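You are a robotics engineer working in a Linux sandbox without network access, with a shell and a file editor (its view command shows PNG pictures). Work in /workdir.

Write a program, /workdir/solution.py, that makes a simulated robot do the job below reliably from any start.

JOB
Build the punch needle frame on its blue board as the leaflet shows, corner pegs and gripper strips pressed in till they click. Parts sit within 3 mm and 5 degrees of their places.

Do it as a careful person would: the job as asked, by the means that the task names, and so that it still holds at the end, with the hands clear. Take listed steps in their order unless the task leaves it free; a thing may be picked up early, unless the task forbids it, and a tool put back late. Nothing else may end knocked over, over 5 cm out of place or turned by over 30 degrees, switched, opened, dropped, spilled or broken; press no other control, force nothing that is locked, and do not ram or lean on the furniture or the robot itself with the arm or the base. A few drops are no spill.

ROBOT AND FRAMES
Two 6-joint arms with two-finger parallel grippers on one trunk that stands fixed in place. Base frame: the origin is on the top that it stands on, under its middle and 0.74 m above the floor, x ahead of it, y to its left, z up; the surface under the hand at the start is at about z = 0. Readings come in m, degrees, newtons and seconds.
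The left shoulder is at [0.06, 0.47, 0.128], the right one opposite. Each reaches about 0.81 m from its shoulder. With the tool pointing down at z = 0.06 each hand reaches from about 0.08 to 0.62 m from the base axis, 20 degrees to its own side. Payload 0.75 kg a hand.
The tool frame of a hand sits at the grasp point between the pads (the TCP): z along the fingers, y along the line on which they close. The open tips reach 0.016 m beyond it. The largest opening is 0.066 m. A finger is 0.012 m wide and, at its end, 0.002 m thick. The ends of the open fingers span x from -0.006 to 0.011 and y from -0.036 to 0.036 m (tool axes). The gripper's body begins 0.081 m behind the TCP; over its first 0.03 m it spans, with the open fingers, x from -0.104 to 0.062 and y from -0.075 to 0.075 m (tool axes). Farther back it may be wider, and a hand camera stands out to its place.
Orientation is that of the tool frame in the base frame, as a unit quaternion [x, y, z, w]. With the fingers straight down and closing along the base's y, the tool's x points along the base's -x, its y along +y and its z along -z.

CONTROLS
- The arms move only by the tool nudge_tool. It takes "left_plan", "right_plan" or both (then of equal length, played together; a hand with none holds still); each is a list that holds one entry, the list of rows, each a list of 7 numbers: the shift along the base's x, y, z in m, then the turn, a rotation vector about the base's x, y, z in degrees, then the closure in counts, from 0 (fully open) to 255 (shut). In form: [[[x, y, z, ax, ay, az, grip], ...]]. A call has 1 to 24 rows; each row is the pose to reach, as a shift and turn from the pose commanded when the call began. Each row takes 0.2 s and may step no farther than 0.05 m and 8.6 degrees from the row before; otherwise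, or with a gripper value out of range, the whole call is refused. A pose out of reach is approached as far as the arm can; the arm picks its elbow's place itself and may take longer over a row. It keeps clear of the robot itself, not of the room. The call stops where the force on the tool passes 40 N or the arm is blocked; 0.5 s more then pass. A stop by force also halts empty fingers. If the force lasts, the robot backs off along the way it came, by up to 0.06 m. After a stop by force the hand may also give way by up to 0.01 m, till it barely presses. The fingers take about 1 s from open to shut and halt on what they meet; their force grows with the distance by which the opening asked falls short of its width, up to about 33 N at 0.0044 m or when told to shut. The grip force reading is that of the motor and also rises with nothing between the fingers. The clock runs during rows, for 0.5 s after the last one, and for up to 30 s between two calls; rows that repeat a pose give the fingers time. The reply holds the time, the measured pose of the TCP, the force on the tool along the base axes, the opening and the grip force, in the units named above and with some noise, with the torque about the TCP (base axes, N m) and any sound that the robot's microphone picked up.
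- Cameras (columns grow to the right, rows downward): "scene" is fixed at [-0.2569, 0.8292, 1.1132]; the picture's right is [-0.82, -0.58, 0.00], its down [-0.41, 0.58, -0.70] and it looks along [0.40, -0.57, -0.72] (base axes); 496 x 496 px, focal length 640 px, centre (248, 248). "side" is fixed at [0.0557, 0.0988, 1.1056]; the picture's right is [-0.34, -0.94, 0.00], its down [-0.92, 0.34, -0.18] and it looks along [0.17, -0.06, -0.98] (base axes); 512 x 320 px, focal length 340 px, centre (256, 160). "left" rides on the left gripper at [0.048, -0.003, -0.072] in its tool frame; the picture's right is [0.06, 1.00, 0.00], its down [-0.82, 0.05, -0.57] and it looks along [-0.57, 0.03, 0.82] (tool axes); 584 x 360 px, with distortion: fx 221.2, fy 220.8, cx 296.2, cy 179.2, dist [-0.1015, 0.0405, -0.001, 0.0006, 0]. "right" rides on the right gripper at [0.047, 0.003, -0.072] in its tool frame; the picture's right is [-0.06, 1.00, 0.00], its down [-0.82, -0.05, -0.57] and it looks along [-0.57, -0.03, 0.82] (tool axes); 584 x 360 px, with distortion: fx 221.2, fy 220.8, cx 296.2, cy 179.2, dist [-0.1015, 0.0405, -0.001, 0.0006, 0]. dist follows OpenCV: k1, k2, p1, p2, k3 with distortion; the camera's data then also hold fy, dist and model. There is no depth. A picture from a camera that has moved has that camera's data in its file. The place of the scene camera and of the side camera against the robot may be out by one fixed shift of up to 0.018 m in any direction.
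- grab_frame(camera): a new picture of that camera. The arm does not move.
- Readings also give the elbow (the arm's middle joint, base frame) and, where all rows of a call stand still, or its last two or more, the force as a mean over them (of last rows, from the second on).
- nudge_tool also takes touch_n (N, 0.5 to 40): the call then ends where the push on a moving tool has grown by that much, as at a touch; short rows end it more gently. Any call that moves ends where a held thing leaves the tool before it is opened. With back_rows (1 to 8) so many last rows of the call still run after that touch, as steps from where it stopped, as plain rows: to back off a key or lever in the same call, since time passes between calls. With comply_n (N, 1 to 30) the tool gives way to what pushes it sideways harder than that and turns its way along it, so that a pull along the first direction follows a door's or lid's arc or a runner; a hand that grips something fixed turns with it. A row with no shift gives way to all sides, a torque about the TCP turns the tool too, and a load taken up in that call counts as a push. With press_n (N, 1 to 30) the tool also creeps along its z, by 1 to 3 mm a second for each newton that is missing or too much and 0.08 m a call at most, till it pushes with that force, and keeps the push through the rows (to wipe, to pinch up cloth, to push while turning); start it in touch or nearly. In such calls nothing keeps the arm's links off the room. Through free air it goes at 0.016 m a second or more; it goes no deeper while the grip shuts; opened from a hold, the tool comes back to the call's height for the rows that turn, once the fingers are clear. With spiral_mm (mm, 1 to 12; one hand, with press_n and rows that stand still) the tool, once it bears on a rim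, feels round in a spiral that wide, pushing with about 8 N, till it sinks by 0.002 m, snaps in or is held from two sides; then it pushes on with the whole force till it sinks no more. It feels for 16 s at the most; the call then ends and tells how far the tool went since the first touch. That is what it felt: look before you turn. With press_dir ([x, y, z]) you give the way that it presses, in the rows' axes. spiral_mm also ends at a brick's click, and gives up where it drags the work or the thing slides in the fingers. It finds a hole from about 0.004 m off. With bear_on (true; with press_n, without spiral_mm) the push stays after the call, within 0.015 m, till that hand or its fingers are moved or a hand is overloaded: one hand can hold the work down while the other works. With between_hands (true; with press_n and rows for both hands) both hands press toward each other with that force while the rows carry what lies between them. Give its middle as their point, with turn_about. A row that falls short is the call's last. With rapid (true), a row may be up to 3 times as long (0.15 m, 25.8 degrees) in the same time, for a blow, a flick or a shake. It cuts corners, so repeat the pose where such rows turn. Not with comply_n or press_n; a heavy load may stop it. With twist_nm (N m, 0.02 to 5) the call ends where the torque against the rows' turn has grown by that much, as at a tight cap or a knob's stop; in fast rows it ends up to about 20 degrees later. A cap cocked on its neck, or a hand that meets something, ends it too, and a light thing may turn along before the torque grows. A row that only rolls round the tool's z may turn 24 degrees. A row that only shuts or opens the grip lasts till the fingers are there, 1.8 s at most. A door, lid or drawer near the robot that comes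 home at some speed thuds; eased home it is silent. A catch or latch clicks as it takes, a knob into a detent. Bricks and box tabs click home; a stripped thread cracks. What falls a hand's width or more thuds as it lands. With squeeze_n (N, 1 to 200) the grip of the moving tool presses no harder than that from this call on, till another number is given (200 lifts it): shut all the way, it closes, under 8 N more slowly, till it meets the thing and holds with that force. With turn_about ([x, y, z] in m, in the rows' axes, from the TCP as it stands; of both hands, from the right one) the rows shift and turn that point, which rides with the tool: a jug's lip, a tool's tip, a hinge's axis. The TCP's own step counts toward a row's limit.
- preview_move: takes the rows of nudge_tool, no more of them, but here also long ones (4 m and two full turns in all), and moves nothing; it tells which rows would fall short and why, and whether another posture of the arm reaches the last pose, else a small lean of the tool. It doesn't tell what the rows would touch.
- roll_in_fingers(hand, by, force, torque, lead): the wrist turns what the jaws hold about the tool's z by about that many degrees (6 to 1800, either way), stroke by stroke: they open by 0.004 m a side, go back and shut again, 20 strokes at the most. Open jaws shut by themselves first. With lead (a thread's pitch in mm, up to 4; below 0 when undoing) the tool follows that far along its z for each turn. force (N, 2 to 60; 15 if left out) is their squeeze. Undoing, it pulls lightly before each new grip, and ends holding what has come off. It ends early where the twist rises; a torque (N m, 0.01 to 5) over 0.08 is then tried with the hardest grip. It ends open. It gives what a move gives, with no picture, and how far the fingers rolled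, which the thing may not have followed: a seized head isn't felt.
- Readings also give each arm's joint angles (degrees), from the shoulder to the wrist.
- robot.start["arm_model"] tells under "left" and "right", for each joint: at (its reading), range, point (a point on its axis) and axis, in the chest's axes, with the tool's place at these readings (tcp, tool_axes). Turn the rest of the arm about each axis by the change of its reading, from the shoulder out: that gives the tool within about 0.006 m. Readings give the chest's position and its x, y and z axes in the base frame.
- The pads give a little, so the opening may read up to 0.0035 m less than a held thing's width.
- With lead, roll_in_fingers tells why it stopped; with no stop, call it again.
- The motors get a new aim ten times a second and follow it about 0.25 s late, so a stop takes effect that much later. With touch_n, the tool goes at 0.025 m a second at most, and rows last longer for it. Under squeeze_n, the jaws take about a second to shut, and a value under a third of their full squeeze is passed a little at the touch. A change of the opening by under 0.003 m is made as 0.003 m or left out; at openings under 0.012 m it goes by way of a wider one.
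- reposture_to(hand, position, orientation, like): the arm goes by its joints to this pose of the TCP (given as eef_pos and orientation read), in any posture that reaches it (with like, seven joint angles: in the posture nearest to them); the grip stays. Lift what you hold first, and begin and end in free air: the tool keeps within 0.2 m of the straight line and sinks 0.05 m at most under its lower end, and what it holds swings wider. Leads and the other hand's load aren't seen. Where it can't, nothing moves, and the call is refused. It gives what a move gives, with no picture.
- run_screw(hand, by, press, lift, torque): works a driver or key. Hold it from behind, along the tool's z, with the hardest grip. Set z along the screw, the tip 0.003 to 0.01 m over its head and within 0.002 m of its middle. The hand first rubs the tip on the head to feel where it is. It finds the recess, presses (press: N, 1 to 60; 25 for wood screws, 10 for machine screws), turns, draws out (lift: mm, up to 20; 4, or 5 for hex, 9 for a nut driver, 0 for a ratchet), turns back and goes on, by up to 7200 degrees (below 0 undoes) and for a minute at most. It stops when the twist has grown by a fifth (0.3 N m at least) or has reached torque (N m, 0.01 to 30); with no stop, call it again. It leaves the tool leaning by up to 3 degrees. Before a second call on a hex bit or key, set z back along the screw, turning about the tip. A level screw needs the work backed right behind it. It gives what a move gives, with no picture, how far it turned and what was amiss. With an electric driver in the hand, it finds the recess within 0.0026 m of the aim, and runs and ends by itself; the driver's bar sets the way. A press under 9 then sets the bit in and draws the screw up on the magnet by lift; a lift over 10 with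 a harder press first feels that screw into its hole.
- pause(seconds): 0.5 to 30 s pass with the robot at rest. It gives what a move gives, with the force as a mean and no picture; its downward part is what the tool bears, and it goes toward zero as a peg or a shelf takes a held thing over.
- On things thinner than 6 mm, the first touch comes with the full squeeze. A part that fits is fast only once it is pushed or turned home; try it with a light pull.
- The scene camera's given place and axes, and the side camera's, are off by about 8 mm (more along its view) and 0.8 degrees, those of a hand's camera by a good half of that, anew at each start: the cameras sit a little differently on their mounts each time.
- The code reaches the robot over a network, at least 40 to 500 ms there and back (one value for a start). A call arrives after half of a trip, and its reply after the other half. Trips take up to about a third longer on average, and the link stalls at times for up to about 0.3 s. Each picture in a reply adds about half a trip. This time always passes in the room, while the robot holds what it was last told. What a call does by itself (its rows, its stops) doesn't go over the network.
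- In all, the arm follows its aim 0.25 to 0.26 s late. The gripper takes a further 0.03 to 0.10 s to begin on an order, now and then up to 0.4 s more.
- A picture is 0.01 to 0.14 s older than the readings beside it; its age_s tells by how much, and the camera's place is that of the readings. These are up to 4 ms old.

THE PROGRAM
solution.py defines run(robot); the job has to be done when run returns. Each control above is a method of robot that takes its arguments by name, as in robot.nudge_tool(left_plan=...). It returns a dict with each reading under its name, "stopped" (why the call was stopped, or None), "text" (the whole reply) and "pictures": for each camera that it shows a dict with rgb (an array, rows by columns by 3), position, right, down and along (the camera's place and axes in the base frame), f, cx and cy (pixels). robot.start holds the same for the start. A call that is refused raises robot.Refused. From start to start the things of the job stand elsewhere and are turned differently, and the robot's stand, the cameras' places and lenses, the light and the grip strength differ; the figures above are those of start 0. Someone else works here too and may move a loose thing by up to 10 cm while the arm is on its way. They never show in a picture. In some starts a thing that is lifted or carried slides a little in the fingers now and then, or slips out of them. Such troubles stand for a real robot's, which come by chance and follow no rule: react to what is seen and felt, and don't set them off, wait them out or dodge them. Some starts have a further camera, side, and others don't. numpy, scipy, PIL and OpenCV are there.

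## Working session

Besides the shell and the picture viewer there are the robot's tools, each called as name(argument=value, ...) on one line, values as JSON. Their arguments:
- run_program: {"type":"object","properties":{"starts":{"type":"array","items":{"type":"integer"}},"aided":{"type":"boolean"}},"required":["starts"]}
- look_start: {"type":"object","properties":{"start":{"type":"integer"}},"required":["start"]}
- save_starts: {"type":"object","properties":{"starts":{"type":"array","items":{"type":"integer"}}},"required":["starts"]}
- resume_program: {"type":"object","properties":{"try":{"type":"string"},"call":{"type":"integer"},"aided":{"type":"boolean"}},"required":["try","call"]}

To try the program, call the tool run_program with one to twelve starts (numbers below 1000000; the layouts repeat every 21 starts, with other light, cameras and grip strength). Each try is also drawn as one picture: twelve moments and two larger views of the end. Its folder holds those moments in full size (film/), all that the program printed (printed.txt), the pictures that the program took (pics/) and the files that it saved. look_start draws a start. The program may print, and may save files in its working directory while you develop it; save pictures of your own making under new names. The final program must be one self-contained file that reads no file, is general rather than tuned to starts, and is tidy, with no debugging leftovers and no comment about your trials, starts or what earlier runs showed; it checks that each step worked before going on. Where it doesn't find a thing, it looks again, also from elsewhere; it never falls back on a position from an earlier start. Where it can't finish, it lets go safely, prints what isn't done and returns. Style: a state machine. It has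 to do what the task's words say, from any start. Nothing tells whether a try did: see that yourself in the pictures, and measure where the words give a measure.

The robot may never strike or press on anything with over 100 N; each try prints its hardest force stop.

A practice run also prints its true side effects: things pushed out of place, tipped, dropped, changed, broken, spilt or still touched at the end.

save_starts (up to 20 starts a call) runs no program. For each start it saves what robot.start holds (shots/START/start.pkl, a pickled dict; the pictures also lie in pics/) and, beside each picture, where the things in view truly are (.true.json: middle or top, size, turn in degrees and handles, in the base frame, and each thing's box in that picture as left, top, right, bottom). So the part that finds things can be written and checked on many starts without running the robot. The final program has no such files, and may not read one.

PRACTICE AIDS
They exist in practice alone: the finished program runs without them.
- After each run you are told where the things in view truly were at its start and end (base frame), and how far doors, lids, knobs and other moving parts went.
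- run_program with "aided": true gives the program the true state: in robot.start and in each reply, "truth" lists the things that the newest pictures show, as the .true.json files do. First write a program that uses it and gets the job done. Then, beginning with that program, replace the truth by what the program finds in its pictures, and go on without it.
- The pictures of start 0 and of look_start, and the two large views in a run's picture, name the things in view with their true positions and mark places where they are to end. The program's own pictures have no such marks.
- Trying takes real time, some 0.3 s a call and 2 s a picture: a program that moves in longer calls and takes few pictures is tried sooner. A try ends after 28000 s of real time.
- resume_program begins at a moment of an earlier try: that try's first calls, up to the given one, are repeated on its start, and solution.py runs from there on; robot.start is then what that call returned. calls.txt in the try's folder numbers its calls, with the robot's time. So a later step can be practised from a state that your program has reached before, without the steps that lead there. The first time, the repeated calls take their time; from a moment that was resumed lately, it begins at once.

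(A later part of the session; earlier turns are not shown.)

```bash
cd /workdir; cat src/c_arm.py
```

```text
# ------------------------------------------------------------------ arms

FULL_OPENING = 0.066
JOINT_LOW = np.array([-170, -85, 18, -110, 14, -168]) * DEG
JOINT_HIGH = np.array([170, 78, 155, 110, 122, 168]) * DEG
PLAY = np.array([0.2, 0.85, 0.35, 0.15, 0.25, 0.22]) * DEG
LINK_WEIGHTS = (7.8, 4.9, 3.9, 5.9)
SHOULDER = np.eye(6)[1]


def joint_margin(q):
    """How far a posture is from the nearest joint limit."""
    return np.minimum(q - JOINT_LOW, JOINT_HIGH - q).min()


class Chain:
    """Waist, shoulder, elbow and a ball wrist; all angles are zero with the arm straight up."""

    def __init__(self, model, chest):
        point = np.array(model["point"]) + chest
        self.shoulder = point[1]
        self.upper = norm(point[3] - point[1])
        self.fore = norm(point[5] - point[3])
        self.hand = norm(model["tcp"] + chest - point[5])

    def forward(self, q):
        """The tool's pose, and a point on and the direction of each joint's axis."""
        R, p = np.eye(3), self.shoulder
        points, axes = [], []
        for angle, axis, length in zip(q, (Z, Y, Y, Z, Y, Z), (0, self.upper, self.fore, 0, 0, self.hand)):
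            points.append(p)
            axes.append(R @ axis)
            R = R @ turn(axis * angle)
            p = p + R[:, 2] * length
        return pose(p, R), np.array(points), np.array(axes)

    def inverse(self, T):
        w = T[:3, 3] - self.hand * T[:3, 2] - self.shoulder
        a, b = self.upper, self.fore
        elbow = np.arccos(np.clip((w @ w - a * a - b * b) / (2 * a * b), -1, 1))
        waist = np.arctan2(w[1], w[0])
        lift = np.arctan2(norm(w[:2]), w[2]) - np.arctan2(b * np.sin(elbow), a + b * np.cos(elbow))
        R = (turn(Z * waist) @ turn(Y * (lift + elbow))).T @ T[:3, :3]
        return np.array([waist, lift, elbow, np.arctan2(R[1, 2], R[0, 2]),
                         np.arccos(np.clip(R[2, 2], -1, 1)), np.arctan2(R[2, 1], -R[2, 0])])

    def gravity(self, q):
        T, p, axes = self.forward(q)
        centres = np.array([(p[1] + p[2]) / 2, (p[2] + p[3]) / 2, p[4], (p[4] + T[:3, 3]) / 2])
        torque = np.zeros(6)
        for joint, first in ((1, 0), (2, 1), (3, 3), (4, 3)):
            lever = np.dot(LINK_WEIGHTS[first:], centres[first:] - p[joint])
            torque[joint] = lever[0] * axes[joint, 1] - lever[1] * axes[joint, 0]
        return torque


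class Arm:
    """Moves one arm in the terms of its own readings, making up for the friction in its joints."""

    def __init__(self, robot, name):
        self.robot, self.name = robot, name
        start = robot.start
        self.chain = Chain(start["arm_model"][name], np.array(start["chest position"]))
        self.grip = self.clicks = 0
        self.read(start)
        self.command, self.way, self.play = self.q, np.zeros(6), PLAY

    def read(self, reply):
        self.reply = reply
        self.clicks += "snap" in reply.get("heard", "") or "click" in reply.get("heard", "")
        R = Rotation.from_quat(reply[self.name + "_orientation"]).as_matrix()
        self.T = pose(reply[self.name + "_eef_pos"], R)
        self.q = self.chain.inverse(self.T)
        self.width = reply[self.name + "_grip_width"]
        self.force = np.array(reply.get(self.name + "_mean force", reply[self.name + "_ft_force"]))

    def send(self, steps, **options):
        """Plays shifts and turns from the present command; false if the arm was stopped or fell short."""
        rows = [[*map(float, s[:3]), *map(float, s[3:] / DEG), int(self.grip)] for s in steps]
        self.read(self.robot.nudge_tool(**{self.name + "_plan": [rows]}, **options))
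        if self.reply["stopped"]:
            self.command, self.way = self.q + SHOULDER * self.play, SHOULDER
        return not self.reply["stopped"] and "out of reach" not in self.reply["text"]

    def rest(self, seconds=0.5):
        self.read(self.robot.pause(seconds=seconds))

    def follow(self, postures):
        """Runs through the postures. Each joint's command leads by its play, which is learnt where it turns back."""
        before, origin = self.q, self.chain.forward(self.command)[0]
        steps, last, way, command = [], before, self.way, self.command
        for q in postures:
            moving = abs(q - last) > 0.03 * DEG
            way = np.where(moving, np.sign(q - last), way)
            command = np.where(moving, q + way * self.play, command)
            last = np.where(moving, q, last)
            steps.append(step_between(origin, self.chain.forward(command)[0]))
        if not self.send(steps + steps[-1:]):
            return False
        went = np.clip(way * (self.q - before) / DEG, 0, 1)
        turned_back = (way * self.way < 0) & (abs(last - before) > 0.8 * DEG) & (abs(last - before).max() < 20 * DEG)
        self.play = np.clip(self.play + 0.15 * turned_back * np.clip(way * (last - self.q), -PLAY, PLAY), PLAY / 2, 2 * PLAY)
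        lead = (1 - went) * np.clip(command - self.q, -2 * self.play, 2 * self.play) + went * way * self.play
        self.command, self.way = self.q + lead, way
        return True

    def lean(self, angle):
        """Lowers the shoulder's command alone."""
        origin, commands = self.chain.forward(self.command)[0], self.command + np.outer(np.linspace(0.25, 1, 4) * angle, SHOULDER)
        self.command, self.way = commands[-1], np.where(SHOULDER, 1, self.way)
        return self.send([step_between(origin, self.chain.forward(q)[0]) for q in commands])

    def push(self, force):
        """Goes down till it has pushed that hard, and eases off."""
        steps = np.outer(np.linspace(0, 1, 25)[1:], np.r_[-0.075 * Z, 0, 0, 0])
        if self.send(steps, touch_n=force):
            self.send(-steps[3::4])

    def between(self, a, b, stride=0.03):
        """Postures from a to b with all joints turning evenly, a row's step apart at most."""
        poses = [self.chain.forward(q)[0] for q in np.linspace(a, b, 7)]
        steps = np.array([step_between(A, B) for A, B in zip(poses, poses[1:])])
        count = int(6 * max(norm(steps[:, :3], axis=1).max() / stride, norm(steps[:, 3:], axis=1).max() / (5.5 * DEG))) + 1
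        return list(np.linspace(a, b, count + 1)[1:])

    def line(self, start, goal, stride):
        """Postures along a short straight way between two poses."""
        step = step_between(start, goal)
        count = int(max(norm(step[:3]) / stride, norm(step[3:]) / (4 * DEG))) + 1
        return [self.chain.inverse(nudged(start, step * (i + 1) / count)) for i in range(count)]

    def run(self, postures):
        """Runs through any number of postures; false if the arm was stopped or fell short."""
        for part in np.array_split(postures, len(postures) // 22 + 1):
            if not self.follow(part) or abs(self.q - part[-1]).max() > 4 * DEG:
                return False
        return True

    def set_opening(self, width):
        self.grip = round(255 * (1 - np.clip(width / FULL_OPENING, 0, 1)))
        self.send([np.zeros(6)] * 2)
```

```bash
cd /workdir; cat src/d_vision.py
```

```text
# ------------------------------------------------------------------ pictures


def lookup(image, pixels):
    pixels = pixels.astype(np.float32)
    return cv2.remap(image, pixels[..., 0], pixels[..., 1], cv2.INTER_LINEAR, borderMode=cv2.BORDER_REPLICATE)


class Picture:
    """One frame of a hand camera, with the joint angles and the opening that it was taken at."""

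    def __init__(self, frame, hand, q, width):
        self.hand, self.q, self.width = hand, q, width
        self.focal = np.array([frame["f"], frame.get("fy", frame["f"])])
        self.centre = np.array([frame["cx"], frame["cy"]])
        self.dist = np.array(frame.get("dist", np.zeros(5)))
        self.rgb = frame["rgb"]
        self.size = np.array(self.rgb.shape[1::-1])
        self.tone = cv2.GaussianBlur(np.sqrt(self.rgb.astype(np.float32) + 4), (0, 0), 0.6)
        self.chances = self.room = self.camera = None
        self.matches = {}

    def project(self, points):
        """Pixels of points in the camera's frame."""
        xy = points[..., :2] / np.maximum(points[..., 2:], 1e-4)
        k1, k2, p1, p2, k3 = self.dist
        x, y = xy[..., 0], xy[..., 1]
        r2 = np.minimum(x * x + y * y, 5)
        skewed = np.stack([2 * p1 * x * y + p2 * (r2 + 2 * x * x), p1 * (r2 + 2 * y * y) + 2 * p2 * x * y], -1)
        return (xy * (1 + r2 * (k1 + r2 * (k2 + r2 * k3)))[..., None] + skewed) * self.focal + self.centre

    def mask_fingers(self, mount):
        """Notes for each pixel how far it is from the fingers and from the picture's border."""
        free = np.ones(self.rgb.shape[:2], np.uint8)
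        for side in (1, -1):
            corners = finger_lines(self.width, side)
            corners = np.vstack([corners, corners[-1] + side * 0.12 * Y])
            pixels = self.project(carry(inverse(mount), np.linspace(corners[:-1], corners[1:], 8, axis=1).reshape(-1, 3)))
            pixels = np.vstack([pixels, (pixels[-1, 0], 900), (pixels[0, 0], 900)])
            cv2.fillPoly(free, [pixels.round().astype(np.int32)], 0)
        free[[0, -1]] = free[:, [0, -1]] = 0
        self.room = cv2.distanceTransform(free, cv2.DIST_L2, 3)

    def room_at(self, points):
        """The room round the pixels of points in the camera's frame; zero where they don't show."""
        pixels = np.clip(self.project(points), 0, self.size - 1).round().astype(int)
        ahead = (points[..., 2] > 0.02) & (norm(points[..., :2], axis=-1) < 2.1 * points[..., 2])
        return self.room[pixels[..., 1], pixels[..., 0]] * ahead


class Palette:
    """Tells the materials by their colours, taken against the felt's so that a camera's tint drops out.

    A colour is its log brightness, log red over green and log blue over green. Each row gives a material,
    a weight, a mean colour and the lower triangle of the root of its covariance."""

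    SHADES = (
        (FELT, 0.25, (-0.31, 0.04, -0.03), (0.174, 0.001, 0.040, 0.003, -0.018, 0.028)),
        (FELT, 1.75, (0.01, 0.01, 0.00), (0.124, 0.003, 0.032, 0.001, -0.014, 0.017)),
        (WOOD, 0.15, (0.15, 0.58, -0.75), (0.239, -0.019, 0.037, 0.042, -0.044, 0.047)),
        (WOOD, 1.64, (0.64, 0.50, -0.65), (0.133, -0.018, 0.030, 0.029, -0.033, 0.035)),
        (WOOD, 0.21, (0.24, 0.49, -0.62), (0.186, -0.008, 0.038, 0.001, -0.054, 0.032)),
        (ORANGE, 0.32, (-0.05, 0.80, -0.89), (0.314, -0.025, 0.037, 0.013, -0.056, 0.097)),
        (ORANGE, 0.68, (0.30, 0.72, -0.67), (0.200, -0.064, 0.048, 0.083, -0.094, 0.059)),
        (RED, 0.10, (-0.40, 1.36, -0.32), (0.207, -0.041, 0.083, 0.035, -0.052, 0.068)),
        (RED, 0.90, (0.05, 1.23, -0.32), (0.122, -0.051, 0.067, 0.009, -0.011, 0.022)),
        (GREEN, 0.12, (-0.24, 0.04, -0.96), (0.176, -0.006, 0.034, 0.018, -0.024, 0.068)),
        (GREEN, 0.88, (0.10, 0.09, -0.85), (0.126, 0.002, 0.021, 0.014, 0.035, 0.064)),
        (BROWN, 0.22, (-0.19, 0.53, -0.46), (0.371, -0.047, 0.095, 0.040, -0.153, 0.061)),
        (BROWN, 0.78, (-0.02, 0.56, -0.45), (0.233, -0.012, 0.055, 0.011, -0.072, 0.035)),
        (ROBOT, 0.60, (-0.82, 0.36, -0.32), (0.208, -0.032, 0.036, 0.040, -0.024, 0.043)),
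        (ROBOT, 0.40, (-0.38, 0.28, -0.23), (0.219, -0.009, 0.028, 0.002, -0.027, 0.036)),
        (OTHER, 1.26, (0.00, 0.59, -0.68), (0.150, -0.018, 0.029, 0.056, -0.083, 0.052)),
        (OTHER, 0.24, (0.25, 0.47, -0.41), (0.199, -0.034, 0.041, 0.061, -0.058, 0.048)),
        (OTHER, 1.00, (0.77, 0.32, -0.33), (0.270, -0.024, 0.029, 0.035, -0.027, 0.025)),
        (OTHER, 0.30, (0.27, 0.53, -1.11), (0.217, -0.022, 0.023, 0.024, -0.043, 0.097)),
    )
    AXES = np.array([[1 / 3, 1 / 3, 1 / 3], [1, -1, 0], [0, -1, 1]], np.float32)
    LOW, STEP, CELLS = np.array([-1.6, -0.3, -1.5]), np.array([0.1, 0.02, 0.02]), (30, 100, 90)

    def __init__(self):
        colours = self.LOW + self.STEP * np.indices(self.CELLS).reshape(3, -1).T
        density = np.zeros((OTHER + 1, len(colours)))
        density[OTHER] = 1.0
        for stuff, weight, mean, triangle in self.SHADES:
            root = np.zeros((3, 3))
            root[np.tril_indices(3)] = triangle
            squares = (((colours - mean) @ np.linalg.inv(root).T) ** 2).sum(1)
            density[stuff] += weight / np.linalg.det(root) * (1 + squares / 9) ** -6
        self.table = (255 * density / density.sum(0)).astype(np.uint8)
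        self.felts = {}

    def classify(self, picture):
        colour = np.log(cv2.GaussianBlur(picture.rgb.astype(np.float32), (0, 0), 0.7) + 6) @ self.AXES.T
        sample = colour[::3, ::3].reshape(-1, 3)
        blue = sample[(sample[:, 2] - sample[:, 1] > 0.18) & (sample[:, 0] > 3.4)]
        felts = self.felts.setdefault(picture.hand, [])
        if len(blue) > 1000 and len(felts) < 15:
            felts.append(np.median(blue, axis=0))
        felt = np.median(felts, axis=0) if felts else np.array([4.3, -0.22, 0.19])
        cell = np.clip((colour - (felt + self.LOW - self.STEP / 2)) / self.STEP, 0, np.array(self.CELLS) - 1).astype(np.int32)
        picture.chances = self.table[:OTHER, np.ravel_multi_index(np.moveaxis(cell, 2, 0), self.CELLS)]


@dataclass
class Match:
    """How a shape fits a picture: the step to its best pose, what the edges tell about it, and how well they agree."""
    step: np.ndarray
    information: np.ndarray
    count: int
    edges: float
    fill: float
    pixels: np.ndarray
    agrees: np.ndarray

    @property
    def quality(self):
        return self.edges * min(1.0, self.fill / 0.6)


class Outline:
    """The edge points of one shape that a camera can see."""

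    def __init__(self, picture, camera, shape, T, screens, own=False):
        self.picture, self.to_camera, self.T = picture, inverse(camera), T
        eye = carry(inverse(T), camera[:3, 3])
        point, tangent, outward, shown, outline = shape.seen_from(eye)
        local = carry(self.to_camera @ T, point)
        skip = np.ceil(3.5 * norm(local, axis=1) / picture.focal[0] / shape.spacing).astype(int)
        keep = shown & (shape.rank % skip == 0) & (local[:, 2] < 0.5)
        if own:
            pixels = picture.project(local)
            keep, outline = (pixels > 6).all(1) & (pixels < picture.size - 6).all(1), np.ones(len(point), bool)
        else:
            keep &= picture.room_at(local) > 3
            keep[keep] = ~shape.hides(point[keep], eye, -2e-4)
        for other, pose_of_other, margin in screens:
            into = inverse(pose_of_other)
            keep[keep] = ~other.hides(carry(into @ T, point[keep]), carry(into, camera[:3, 3]), margin)
        self.point, self.tangent, self.outward = point[keep], tangent[keep], outward[keep]
        self.outline, self.stuff = outline[keep], shape.stuffs[keep]
        self.count = int(keep.sum())
        crosswise = abs(self.tangent[:, np.argmax(shape.high - shape.low)]) < 0.7
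        self.weight = np.where(crosswise, np.clip(0.5 * (~crosswise).sum() / max(crosswise.sum(), 1), 1, 4), 1.0)

    def place(self, step):
        """Pixels, outward normals, and how far each pixel moves along its normal with the shape's step."""
        T = nudged(self.T, step)
        M = self.to_camera @ T
        local = carry(M, self.point)
        moved = self.picture.project(local + 1e-5 * np.r_[np.zeros((1, 3)), self.to_camera[:3, :3].T][:, None])
        pixels, slope = moved[0], np.moveaxis(moved[1:] - moved[0], 0, 2) / 1e-5
        along = unit(np.einsum("nij,nj->ni", slope, self.tangent @ T[:3, :3].T))
        normal = np.c_[-along[:, 1], along[:, 0]]
        pull = np.einsum("ni,nij->nj", normal, slope)
        sign = np.where((pull * (self.outward @ T[:3, :3].T)).sum(1) < 0, -1.0, 1.0)[:, None]
        pull *= sign
        return pixels, normal * sign, np.c_[pull, np.cross(self.point @ T[:3, :3].T, pull)]

    def scan(self, pixels, normal, reach):
        """The strength of edges along each normal, in steps of half a pixel."""
        offsets = np.arange(-reach - 0.5, reach + 0.6, 0.5)
        tone = lookup(self.picture.tone, pixels[:, None] + normal[:, None] * offsets[:, None])
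        return norm(tone[:, 2:] - tone[:, :-2], axis=2)

    def likeness(self, pixels, normal, offsets, stuffs):
        """How much the pixels along each normal look like that point's stuff."""
        out = np.zeros((self.count, len(offsets)), np.float32)
        for stuff in np.unique(stuffs):
            mine = stuffs == stuff
            out[mine] = lookup(self.picture.chances[stuff], pixels[mine, None] + normal[mine, None] * offsets[:, None])
        return out / 255

    def search(self, step, cover, rng):
        """The likeliest step, found by drawing from the covariance and scoring edges and colours."""
        pixels, normal, slope = self.place(step)
        sway = np.sqrt(np.einsum("ni,ij,nj->n", slope, cover, slope))
        reach = int(np.clip(3 * np.percentile(sway, 90), 2, 45))
        side = int(np.clip(reach / 2, 2, 8))
        inside = np.cumsum(self.likeness(pixels, normal, np.arange(-reach - side, reach + side + 0.1, 0.5), self.stuff), axis=1)
        contrast = (2 * inside[:, 2 * side:-2 * side] - inside[:, :-4 * side] - inside[:, 4 * side:]) / (2 * side)
        strength = self.scan(pixels, normal, reach)
        peaks = strength >= cv2.dilate(strength, np.ones((1, 3)))
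        peaks = (peaks * strength / (strength + 0.5)).astype(np.float32)
        root = np.linalg.cholesky(cover + 1e-14 * np.eye(6))
        start = np.linalg.solve(root, step)
        mean, scale, rows = start, np.eye(6), np.arange(self.count)
        for blur in (max(reach / 6, 1), max(reach / 14, 0.8), 0.7, 0.5):
            ridge = cv2.GaussianBlur(peaks, (8 * int(blur + 1) + 1, 1), 2 * blur) * np.sqrt(2 * np.pi) * 2 * min(blur, 1.5)
            score = (np.minimum(ridge, 1) * 0.6 + contrast * self.outline[:, None]) * self.weight[:, None] / self.weight.sum()
            tries = mean + np.r_[np.zeros((1, 6)), rng.standard_normal((199, 6))] @ scale.T
            column = np.rint(2 * ((tries - start) @ (slope @ root).T + reach)).astype(int)
            gain = (score[rows, np.clip(column, 0, 4 * reach)] * (abs(column - 2 * reach) <= 2 * reach)).sum(1)
            best = tries[np.argsort(0.006 * (tries ** 2).sum(1) - gain)[:14]]
            mean, scale = best[0], np.linalg.cholesky(np.cov(best.T) + 0.08 * scale @ scale.T)
        return root @ mean, reach

    def fit(self, cover, rng):
        """The best of as many searches as the doubt about the pose calls for."""
        matches = []
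        while True:
            step, reach = self.search(np.zeros(6), cover, rng)
            if reach > 10:
                step = self.search(step, cover / 4, rng)[0]
            matches.append(self.refine(step, cover))
            best = max(matches, key=lambda m: m.quality - 0.002 * m.step @ np.linalg.solve(cover, m.step))
            if len(matches) >= (reach // 12 + 1 if best.quality > 0.9 else reach // 3):
                return best

    def refine(self, step, cover):
        """Draws the shape onto the nearest edges. Blur may make the whole outline a little wider or narrower."""
        rows, swell = np.arange(self.count), 0.0
        depths = np.array([-1.5, -2.5, -3.5])
        pixels, normal, _ = self.place(step)
        veiled = self.likeness(pixels, normal, depths, np.full(self.count, ROBOT)).min(1) > 0.6
        trust = self.weight * ((self.stuff == ROBOT) | ~veiled)
        for reach, tolerance in ((3, 1.2), (2.5, 0.7), (2, 0.5), (2, 0.4)):
            pixels, normal, slope = self.place(step)
            strength = self.scan(pixels, normal, reach)
            offsets = np.arange(-reach, reach + 0.1, 0.5)[1:-1]
            left, middle, right = strength[:, :-2], strength[:, 1:-1], strength[:, 2:]
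            merit = (middle >= left) * (middle > right) * middle * np.exp(-(offsets / reach) ** 2)
            k = merit.argmax(1)
            left, middle, right = left[rows, k], middle[rows, k], right[rows, k]
            found = merit[rows, k] > 0.2
            gap = np.where(found, offsets[k] + 0.25 * (left - right) / np.minimum(left - 2 * middle + right, -1e-6), 0)
            miss = gap - swell * self.outline
            weight = found * trust * middle / (middle + 0.5) / (1 + (miss / tolerance) ** 2)
            weight *= min(1, 30 / max(weight.sum(), 1)) / 0.4 ** 2
            target, rim = gap + slope @ step, weight * self.outline
            coupling, firmness = slope.T @ rim, rim.sum() + 1 / 0.25 ** 2
            information = slope.T @ (slope * weight[:, None]) - np.outer(coupling, coupling) / firmness
            pull = slope.T @ (weight * target) - coupling * (rim @ target) / firmness
            step = cover @ np.linalg.solve(np.eye(6) + information @ cover, pull)
            swell = rim @ (target - slope @ step) / firmness
        agrees = found & (abs(miss) < 0.9)
        share, rim = trust * np.where(self.outline, 1, 0.4) + 1e-9, trust * self.outline + 1e-9
        inner = self.likeness(pixels, normal, depths, self.stuff).max(1)
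        return Match(step, information, int((trust > 0).sum()), share @ agrees / share.sum(), rim @ inner / rim.sum(), pixels, agrees)
```

```bash
cd /workdir; cat src/e_world.py
```

```text
# ------------------------------------------------------------------ what is known

HANDS = ("left", "right")
OFFSET, SAG, BASE, TOOL, DRIFT, MOUNT = (slice(a, b) for a, b in ((0, 6), (6, 10), (10, 16), (16, 22), (22, 28), (28, 34)))
ARM_TERMS = 34


def six(shift, angle):
    return np.r_[np.broadcast_to(shift, 3), np.broadcast_to(angle, 3)].astype(float)


DRIFT_SPREAD = six(0.0003, 0.0012)
ARM_SPREAD = np.r_[0.012, 0.008, 0.012, 0.035, 0.035, 0.04, 0.001, 0.002, 0.005, 0.005,
                   six((0.006, 0.003, 0.002), (0.004, 0.008, 0.003)), six(0.0006, 0.003), DRIFT_SPREAD, six(0.005, 0.005)]
MODEL_ERROR = np.diag(six(0.00015, 0.0015) ** 2)
GOOD, SURE = 0.65, 0.88
MOVED = {kind: six((0.004, 0.004, 0.002), (0.03, 0.03, 0.05)) for kind in KIT}
MOVED.update(board=six((0.003, 0.003, 0), (0, 0, 0.008)), peg=six((0.003, 0.003, 0.002), (0.1, 0.1, 0.2)))
SLIPPED, ROLLED = six((0.004, 0.0005, 0.003), (0.02, 0.12, 0.02)), six((0.0004, 0.0004, 0), (0, 0, 0.01))


def camera_pose(frame):
    u, _, v = np.linalg.svd(np.array([frame["right"], frame["down"], frame["along"]]).T)
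    return pose(frame["position"], u @ v)


def unspun(T, way):
    """A round part's pose, turned about its own z till its x points most nearly that way."""
    y = unit(np.cross(T[:3, 2], way))
    return pose(T[:3, 3], np.c_[np.cross(y, T[:3, 2]), y, T[:3, 2]])


@dataclass(eq=False)
class Body:
    """The board or a part. T is its pose in the room, or in the tool frame of the hand that holds it."""
    kind: str
    slot: slice
    T: np.ndarray = None
    holder: str = None
    seen: int = -1
    missed: int = 0
    placed: bool = False
    pins_known: bool = False
    moves: int = 0
    failed_grasps: list = field(default_factory=list)

    @property
    def shape(self):
        return SHAPES[self.kind]


class World:
    """A Kalman filter over the errors of both arms and their cameras and the poses of the board and the parts."""

    def __init__(self, arms, start):
        self.chains = {h: arms[h].chain for h in HANDS}
        self.stated_mount = {h: inverse(arms[h].T) @ camera_pose(start["pictures"][h]) for h in HANDS}
        self.first = {h: i * ARM_TERMS for i, h in enumerate(HANDS)}
        self.errors = {h: np.zeros(ARM_TERMS) for h in HANDS}
        self.last_q = {h: arms[h].q for h in HANDS}
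        kinds = ["board"] + [kind for kind, count in KIT.items() for _ in range(count)]
        self.bodies = [Body(kind, slice(2 * ARM_TERMS + 6 * i, 2 * ARM_TERMS + 6 * i + 6)) for i, kind in enumerate(kinds)]
        self.board, self.parts = self.bodies[0], self.bodies[1:]
        self.P = np.diag(np.r_[ARM_SPREAD, ARM_SPREAD, np.zeros(6 * len(kinds))] ** 2)
        self.rng = np.random.default_rng(0)
        self.clock = 0

    def columns(self, hand, terms):
        return slice(self.first[hand] + terms.start, self.first[hand] + terms.stop)

    def tool(self, hand, q):
        """The tool's true pose at these readings, and its twist for each term of the state."""
        e, chain = self.errors[hand], self.chains[hand]
        load = chain.gravity(q)[1:5]
        T, points, axes = chain.forward(q + e[OFFSET] + np.r_[0, e[SAG] * load, 0])
        base = pose(chain.shoulder + e[BASE][:3], turn(e[BASE][3:])) @ pose(-chain.shoulder)
        T = nudged(base @ T @ nudged(np.eye(4), e[TOOL]), e[DRIFT])
        H = np.zeros((6, len(self.P)))
        H[:, self.columns(hand, OFFSET)] = joints = np.r_[np.cross(points, axes).T, axes.T]
        H[:, self.columns(hand, SAG)] = joints[:, 1:5] * load
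        H[:, self.columns(hand, BASE)] = twists(chain.shoulder)
        H[:, self.columns(hand, TOOL)] = twists(T[:3, 3], T[:3, :3])
        H[:, self.columns(hand, DRIFT)] = twists(T[:3, 3])
        return T, H

    def reading_for(self, hand, goal):
        """What the arm must read for the tool to be truly at the goal."""
        aim = goal
        for _ in range(4):
            aim = nudged(aim, step_between(self.tool(hand, self.chains[hand].inverse(aim))[0], goal))
        return aim

    def mount(self, hand):
        return nudged(self.stated_mount[hand], self.errors[hand][MOUNT])

    def camera(self, picture):
        T, H = self.tool(picture.hand, picture.q)
        C = T @ self.mount(picture.hand)
        H[:, self.columns(picture.hand, MOUNT)] = twists(C[:3, 3], T[:3, :3])
        return C, H

    def locate(self, body):
        """A body's pose in the room, and its twist for each term of the state."""
        parent, H = self.tool(body.holder, self.last_q[body.holder]) if body.holder else (np.eye(4), np.zeros((6, len(self.P))))
        T = parent @ body.T
        H[:, body.slot] = twists(T[:3, 3], parent[:3, :3])
        return T, H

    def put(self, body, T, spread, holder=None):
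        """Starts a body's estimate anew."""
        body.T, body.holder, body.missed = T, holder, 0
        self.P[body.slot, :] = self.P[:, body.slot] = 0
        self.loosen(body, spread)

    def rehome(self, body, holder):
        """From now on the body moves with that hand, or stays in the room."""
        T, H = self.locate(body)
        parent, parent_terms = self.tool(holder, self.last_q[holder]) if holder else (np.eye(4), 0)
        J = np.eye(len(self.P))
        J[body.slot] = np.linalg.solve(twists(T[:3, 3], parent[:3, :3]), H - parent_terms)
        self.P = J @ self.P @ J.T
        body.T, body.holder = inverse(parent) @ T, holder

    def grip(self, body, hand, planned):
        """The closing pads centre the body and square it; along them it stays where it was."""
        self.rehome(body, hand)
        tip = pose(FINGER_TIP)
        slip = step_between(tip, body.T @ inverse(planned) @ tip)
        free = np.array([1, 0, 1, 0, 1, 0])
        body.T = nudged(tip, slip * free) @ inverse(tip) @ planned
        self.P[body.slot, :] *= free[:, None]
        self.P[:, body.slot] *= free
        self.loosen(body, six(0.0004, 0.05 if body.kind == "peg" else (0.012, 0.012, 0.005)))

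    def save(self):
        return self.P.copy(), {h: e.copy() for h, e in self.errors.items()}, [body.T for body in self.bodies]

    def restore(self, saved):
        self.P, self.errors = saved[0].copy(), {h: e.copy() for h, e in saved[1].items()}
        for body, T in zip(self.bodies, saved[2]):
            body.T, body.missed = T, 0

    def loosen(self, body, spread):
        self.loosen_together([body], spread, FINGER_TIP if body.holder else body.T[:3, 3])

    def loosen_together(self, bodies, spread, pivot):
        """Allows that the bodies have shifted, and turned about the pivot, as one."""
        J = np.zeros((len(self.P), 6))
        for body in bodies:
            J[body.slot] = twists(pivot - body.T[:3, 3]) * spread
        self.P = self.P + J @ J.T

    def follow_arm(self, hand, q):
        """The part of the arm's error that no term explains is forgotten as the arm moves on."""
        keep = np.exp(-norm(q - self.last_q[hand]) / 0.4 - 0.01)
        drift = self.columns(hand, DRIFT)
        self.errors[hand][DRIFT] *= keep
        self.P[drift, :] *= keep
        self.P[:, drift] *= keep
        self.P[drift, drift] += np.diag(DRIFT_SPREAD ** 2) * (1 - keep ** 2)
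        self.last_q[hand] = q

    def shift_state(self, change):
        for hand in HANDS:
            self.errors[hand] = self.errors[hand] + change[self.columns(hand, slice(0, ARM_TERMS))]
        for body in self.bodies:
            if body.T is not None:
                T = nudged(body.T, change[body.slot])
                body.T = unspun(T, body.T[:3, 0]) if body.kind == "peg" else T

    def relation(self, picture, body):
        """The camera's and the body's pose, and the body's step against the camera for each term of the state."""
        C, camera_terms = self.camera(picture)
        T, body_terms = self.locate(body) if body else self.tool(picture.hand, picture.q)
        return C, T, twists(-T[:3, 3]) @ (body_terms - camera_terms)

    def absorb(self, picture, body, match):
        """Corrects the state by a match that was made with the present covariance."""
        C, T, H = self.relation(picture, body)
        cross = self.P @ H.T
        cover = H @ cross + MODEL_ERROR
        wanted = inverse(C) @ nudged(T, (H @ cross) @ np.linalg.solve(cover, match.step))
        gain = np.linalg.solve(cover, cross.T).T
        self.shift_state(gain @ match.step)
        C, T, _ = self.relation(picture, body)
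        self.shift_state(gain @ step_between(T, C @ wanted))
        self.P -= cross @ np.linalg.solve(np.eye(6) + match.information @ cover, match.information) @ cross.T
        self.P = (self.P + self.P.T) / 2

    def constrain(self, H, gap, spread, gate=np.inf):
        """Takes in that H times the state's error is `gap`, unless that is too unlikely."""
        cross = self.P @ H.T
        weigh = np.linalg.inv(H @ cross + np.diag(spread ** 2))
        if gap @ weigh @ gap > gate ** 2:
            return False
        self.shift_state(cross @ weigh @ gap)
        self.P -= cross @ weigh @ cross.T
        return True

    def screens(self, body):
        """What may stand between a camera and the body."""
        return [(other.shape, self.locate(other)[0], -2e-4 if other.placed else 5e-4)
                for other in self.bodies if other is not body and other.T is not None]

    def match(self, picture, body):
        """Fits a body (None for the camera's own fingers) to the picture; None where too little of it shows."""
        C, T, H = self.relation(picture, body)
        cover = H @ self.P @ H.T + MODEL_ERROR
        if body is None:
            outline = Outline(picture, C, finger_shape(picture.width), T, [], own=True)
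        else:
            outline = Outline(picture, C, body.shape, T, self.screens(body))
        if outline.count < 12:
            return None
        match = outline.fit(cover, self.rng)
        return match if match.count >= max(12, outline.count / 3) else None

    def learn_mount(self, pictures):
        """Finds how one camera truly sits on its gripper from the outline of the fingers."""
        for picture in sorted(pictures, key=lambda p: -getattr(self.match(p, None), "quality", 0)):
            match = self.match(picture, None)
            if match and match.quality > 0.85:
                self.absorb(picture, None, match)

    def observe(self, picture):
        """Fits all that the picture should show, the surest first, and notes what has moved or is gone."""
        self.clock += 1
        self.follow_arm(picture.hand, picture.q)
        picture.mask_fingers(self.mount(picture.hand))
        picture.matches = {}
        for body in sorted((b for b in self.bodies if b.T is not None), key=self.doubt):
            if body.kind == "peg" and not (body.holder or body.placed):
                self.loosen(body, ROLLED)
            match = self.match(picture, body)
            if match is None:
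                continue
            if match.quality < SURE:
                tight = self.P
                self.loosen(body, SLIPPED if body.holder else MOVED[body.kind])
                wide = self.match(picture, body)
                if wide and wide.count >= 20 and wide.quality > max(GOOD + 0.1, match.quality + 0.1):
                    match = wide
                else:
                    self.P = tight
            picture.matches[body] = match
            if match.quality > GOOD:
                self.absorb(picture, body, match)
                self.lay_flat(body)
                body.seen, body.missed = self.clock, 0
            elif match.quality < 0.45 and match.edges < 0.7 and match.count >= 20:
                body.missed += 1
        picture.camera = self.camera(picture)[0]

    def doubt(self, body):
        """How far the body's middle may be off."""
        return np.sqrt(np.trace(self.P[body.slot, body.slot][:3, :3]))

    def on_felt(self, points, margin=0.0):
        return (abs(carry(inverse(self.board.T), points)[..., :2]) < FELT_HALF - margin).all(-1)

    def lay_flat(self, body):
        """A part that is seen lying about level on the felt or the table lies exactly so."""
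        if body.holder or body is self.board:
            return
        peg, centre = body.kind == "peg", body.T[:3, 3]
        if peg:
            body.T = unspun(body.T, -Z if abs(body.T[2, 2]) < 0.8 else X)
        axis = np.argmax(abs(body.T[2, :3]))
        tilt = swing(body.T[:3, axis] * np.sign(body.T[2, axis]), Z)
        gap = np.r_[BOARD_TOP * self.on_felt(centre) + body.shape.high[axis] - centre[2], tilt[:2]]
        near = abs(gap[0]) < 0.002 and norm(tilt) < (0.12 if peg else 0.03)
        even = self.on_felt(centre, 0.015) or not self.on_felt(carry(body.T, body.shape.corners), -0.006).any()
        if near and even and self.P[body.slot, body.slot][2, 2] > 0.0002 ** 2:
            spread = np.array([0.0003, 0.03, 0.03] if peg else [0.00015, 0.002, 0.002])
            self.constrain(np.eye(len(self.P))[body.slot][2:5], gap, spread, gate=4)
```

```bash
cd /workdir; cat src/f_find.py
```

```text
# ------------------------------------------------------------------ finding things


class TopView:
    """Pictures laid onto a map of the bench, the steepest and nearest view counting most."""

    LOW, CELL, CELLS = np.array([-0.1, -0.76]), 0.002, (350, 740)

    def __init__(self, pictures):
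        self.pictures = pictures
        self.points = np.zeros((*self.CELLS, 3), np.float32)
        self.points[..., :2] = self.LOW + self.CELL * np.moveaxis(np.indices(self.CELLS), 0, 2)

    def layers(self, heights, sources):
        """The maps of some images of each picture, taken at these heights, and where anything was seen."""
        self.points[..., 2] = heights
        sums, total = 0, np.zeros(self.CELLS, np.float32)
        for picture in self.pictures:
            local = carry(inverse(picture.camera).astype(np.float32), self.points)
            squared = (local ** 2).sum(2)
            pixels = picture.project(local)
            shown = (lookup(picture.room, pixels) > 2) & (local[..., 2] ** 2 > 0.2 * squared) & (local[..., 2] > 0)
            weight = (shown * (squared < 0.33) * (picture.camera[2, 3] / squared / 3) ** 6).astype(np.float32)
            sums = sums + weight * np.array([lookup(image, pixels) for image in sources(picture)])
            total += weight
        return sums / np.maximum(total, 1e-9) / 255, total > 1e-4

    def kernel(self, boxes, yaw, rim):
        """Weights that sum to one inside the boxes (x0, x1, half width) and to minus one in a rim round them."""
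        reach = int((max(np.hypot(max(-a, b), w) for a, b, w in boxes) + 1.5 * rim) / self.CELL) + 1
        u, v = np.tensordot(turn(-Z * yaw)[:2, :2], (np.indices((2 * reach + 1,) * 2) - reach) * self.CELL, 1)
        gap = np.min([np.maximum(np.maximum(a - u, u - b), abs(v) - w) for a, b, w in boxes], axis=0)
        inside, round_it = gap < 0, (gap > rim / 3) & (gap < rim)
        return (inside / inside.sum() - round_it / round_it.sum()).astype(np.float32)

    def peaks(self, scores, yaws, count, apart):
        """The best places as (score, x, y, yaw), given a map of scores for each yaw."""
        best, best_yaw = np.full(self.CELLS, -1, np.float32), np.zeros(self.CELLS)
        for yaw in yaws:
            score = scores(yaw)
            best_yaw[score > best] = yaw
            best = np.maximum(best, score)
        i, j = np.nonzero(best >= cv2.dilate(best, np.ones((2 * int(apart / self.CELL) + 1,) * 2)))
        order = np.argsort(-best[i, j])[:count]
        return [(best[a, b], *self.points[a, b, :2].astype(float), best_yaw[a, b]) for a, b in zip(i[order], j[order])]

    def slide(self, layer, boxes, yaw, rim):
        return cv2.filter2D(layer.astype(np.float32), -1, self.kernel(boxes, yaw, rim), borderType=cv2.BORDER_REPLICATE)

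    def shift(self, layer, by):
        move = np.float32([[1, 0, -by[1] / self.CELL], [0, 1, -by[0] / self.CELL]])
        return cv2.warpAffine(layer, move, layer.shape[::-1])


def ground(world, points, solids=()):
    """The height of the table, the board or the given flat-lying bodies under each point."""
    heights = BOARD_TOP * (abs(carry(inverse(world.board.T), points)[..., :2]) < BOARD_HALF).all(-1)
    for body in solids:
        local = carry(inverse(body.T), points)[..., :2]
        for box in body.shape.boxes:
            top = carry(body.T, (box[:3] + box[3:]) / 2)[2] + (box[5] - box[2]) / 2
            heights = np.maximum(heights, top * ((local > box[:2]) & (local < box[3:5])).all(-1))
    return heights


def resting(world, kind, x, y, yaw, solids=()):
    """The pose in which a part comes to rest there: a peg on its side, the others right way up."""
    shape, way = SHAPES[kind], turn(Z * yaw) @ X
    if kind == "peg":
        floor = ground(world, np.array([x, y, 0]) + way * HEAD_LENGTH / 2, solids)
        return flat(x, y, floor + HEAD_RADIUS, yaw) @ pose(R=turn(Y * np.pi / 2))
    along = np.linspace(-1, 1, 40) * shape.high[0]
    floor = ground(world, np.array([x, y, 0]) + np.outer(along, way), solids)
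    slopes = (floor[None, 20:] - floor[:20, None]) / (along[None, 20:] - along[:20, None])
    middles = floor[:20, None] - slopes * along[:20, None]
    best = np.unravel_index(middles.argmax(), middles.shape)
    return flat(x, y, middles[best] + shape.high[2], yaw) @ pose(R=turn(-Y * np.arctan(slopes[best])))


def find_board(world, pictures):
    top = TopView(pictures)
    (felt, wood), seen = top.layers(BOARD_TOP, lambda p: p.chances[[FELT, WOOD]])
    outline = [(-FELT_HALF[0], FELT_HALF[0], FELT_HALF[1])]
    score, x, y, yaw = top.peaks(lambda a: top.slide(np.where(seen, felt, 0.4), outline, a, 0.05), np.arange(-24, 25, 3) * DEG, 1, 0.01)[0]
    if score < 0.3:
        return False

    def rack_likeness(T):
        near = (abs(carry(inverse(T), top.points) - RACK_CENTRE)[..., :2] < RACK_HALF[:2] + (-0.02, 0.015)).all(-1)
        return wood[near].mean()

    T = max((flat(x, y, 0, yaw), flat(x, y, 0, yaw + np.pi)), key=lambda T: rack_likeness(T) + 0.15 * T[0, 0])
    world.put(world.board, T, six((0.015, 0.02, 0), (0, 0, 0.03)))
    return True


def lock_on_board(world, pictures):
    """Starts from each of the clearest pictures of one camera in turn, and keeps the fit that most edges agree with."""

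    def support(picture):
        match = world.match(picture, world.board)
        return match.count * match.quality ** 3 if match else 0

    ranked = sorted(pictures, key=support, reverse=True)
    before, outcomes = world.save(), []
    for first in range(3):
        world.restore(before)
        for picture in ranked[first:] + ranked[:first]:
            world.observe(picture)
        outcomes.append((sum(map(support, pictures)), world.save()))
    world.restore(max(outcomes, key=lambda outcome: outcome[0])[1])


def hole_likeness(picture):
    """Dark spots in light wood."""
    bright = picture.tone.sum(2)
    around = cv2.morphologyEx(bright, cv2.MORPH_CLOSE, cv2.getStructuringElement(cv2.MORPH_ELLIPSE, (15, 15)))
    wooden = cv2.morphologyEx(picture.chances[WOOD], cv2.MORPH_CLOSE, np.ones((13, 13)))
    return np.clip((1 - bright / around - 0.15) * 3, 0, 1) * wooden


def guesses(world, pictures, kind):
    """Likely places of parts of one kind, each as a list of poses to choose from."""
    top, shape = TopView(pictures), SHAPES[kind]
    solids = [] if "bar" in kind else [b for b in world.bodies if b.T is not None and not b.holder and b.kind in ("board", "long bar", "short bar")]
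    heights = ground(world, top.points, solids) + (0.013 if "bar" in kind else 0.008)
    if kind == "peg":
        (brown,), _ = top.layers(heights, lambda p: [p.chances[BROWN]])
        outline = [(0, HEAD_LENGTH, HEAD_RADIUS), (-SHANK_LENGTH, 0, SHANK_RADIUS)]
        places = []
        for score, x, y, yaw in top.peaks(lambda a: top.slide(brown, outline, a, 0.007), np.arange(0, 360, 15) * DEG, 10, 0.008):
            if score > 0.2:
                lying = resting(world, kind, x, y, yaw, solids)
                head = carry(lying, Z * HEAD_LENGTH / 2)
                places.append([pose(head, turn(Z * a * DEG)) @ pose(-head) @ lying for a in (0, 45, -45, 90, -90, 135, -135, 180)]
                              + [pose(head + Z * (HEAD_LENGTH - HEAD_RADIUS), DOWN)])
        return places + [[world.board.T @ pose(RACK_CENTRE + ((i - 1.5) * RACK_PITCH, 0, RACK_HALF[2]))] for i in range(4)]
    outline = [(shape.low[0], shape.high[0], shape.high[1])]
    (colour, holes), seen = top.layers(heights, lambda p: [p.chances[shape.stuff], hole_likeness(p) if kind == "long bar" else p.room * 0])
    if kind == "long bar":
        rack = (abs(carry(inverse(world.board.T), top.points) - RACK_CENTRE)[..., :2] < RACK_HALF[:2] + 0.008).all(-1)
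        colour = np.where(seen & ~rack & world.on_felt(top.points, 0.004), colour, 0.1)
        holes = cv2.dilate(np.where(rack, 0, holes).astype(np.float32), np.ones((5, 5)))

    def scores(yaw):
        score = top.slide(colour, outline, yaw, 0.012)
        if kind == "long bar":
            half = turn(Z * yaw)[:2, 0] * LONG_NOTCH
            score += 0.6 * np.minimum(top.shift(holes, half), top.shift(holes, -half))
        return score

    return [[resting(world, kind, x, y, yaw, solids) @ pose(R=turn(X * a * DEG)) for a in ((0, 90, -90, 180) if "bar" in kind else (0,))]
            for score, x, y, yaw in top.peaks(scores, np.arange(0, 180, 3) * DEG, 6, 0.012) if score > 0.2]


def put_to_test(world, pictures, part, T):
    """Fits a guess to the pictures that show it best; gives how well it fits, and the better pose."""
    screens = world.screens(part)

    def worth(picture):
        local = carry(inverse(picture.camera) @ T, part.shape.corners * 0.8)
        return (picture.room_at(local) > 3).mean() ** 2 / norm(local.mean(0)) ** 2

    cover = np.diag((six(0.002, (0.08, 0.08, 0.25)) if part.kind == "peg" else six((0.004, 0.004, 0.002), (0.04, 0.04, 0.04))) ** 2)
    qualities = []
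    for picture in sorted(pictures, key=worth, reverse=True)[:4]:
        outline = Outline(picture, picture.camera, part.shape, T, screens)
        if outline.count >= 10 and len(qualities) < 3:
            match = outline.fit(cover, world.rng)
            qualities.append(match.quality)
            if match.quality > 0.5:
                T, cover = nudged(T, match.step), np.linalg.inv(np.linalg.inv(cover) + match.information) + np.diag(six(0.0007, 0.005) ** 2)
            elif len(qualities) == 2 and max(qualities) < 0.5:
                break
    return (np.mean(sorted(qualities)[-2:]) if qualities else 0), T


def find_parts(world, pictures):
    """Looks in the pictures for the parts whose places aren't known."""
    for kind in KIT:
        lost = [part for part in world.parts if part.kind == kind and part.T is None]
        found = []
        for poses in guesses(world, pictures, kind) if lost else []:
            tests = []
            for T in poses:
                quality, T = put_to_test(world, pictures, lost[0], T)
                tests.append((quality - 0.04 * bool(tests), T))
                if quality > SURE:
                    break
            found.append(max(tests, key=lambda test: test[0]))
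        for quality, T in sorted(found, key=lambda test: -test[0]):
            core = carry(T, np.linspace(0.6 * SHAPES[kind].low, 0.6 * SHAPES[kind].high, 5) * (Z if kind == "peg" else X))
            taken = any(other.shape.distance(carry(inverse(world.locate(other)[0]), core)).mean() < 0.002
                        for other in world.parts if other.kind == kind and other.T is not None)
            if lost and quality > GOOD and not taken:
                part = lost.pop()
                world.put(part, T, six(0.0015, 0.12 if kind == "peg" else 0.025))
                part.pins_known = part.placed = False
```

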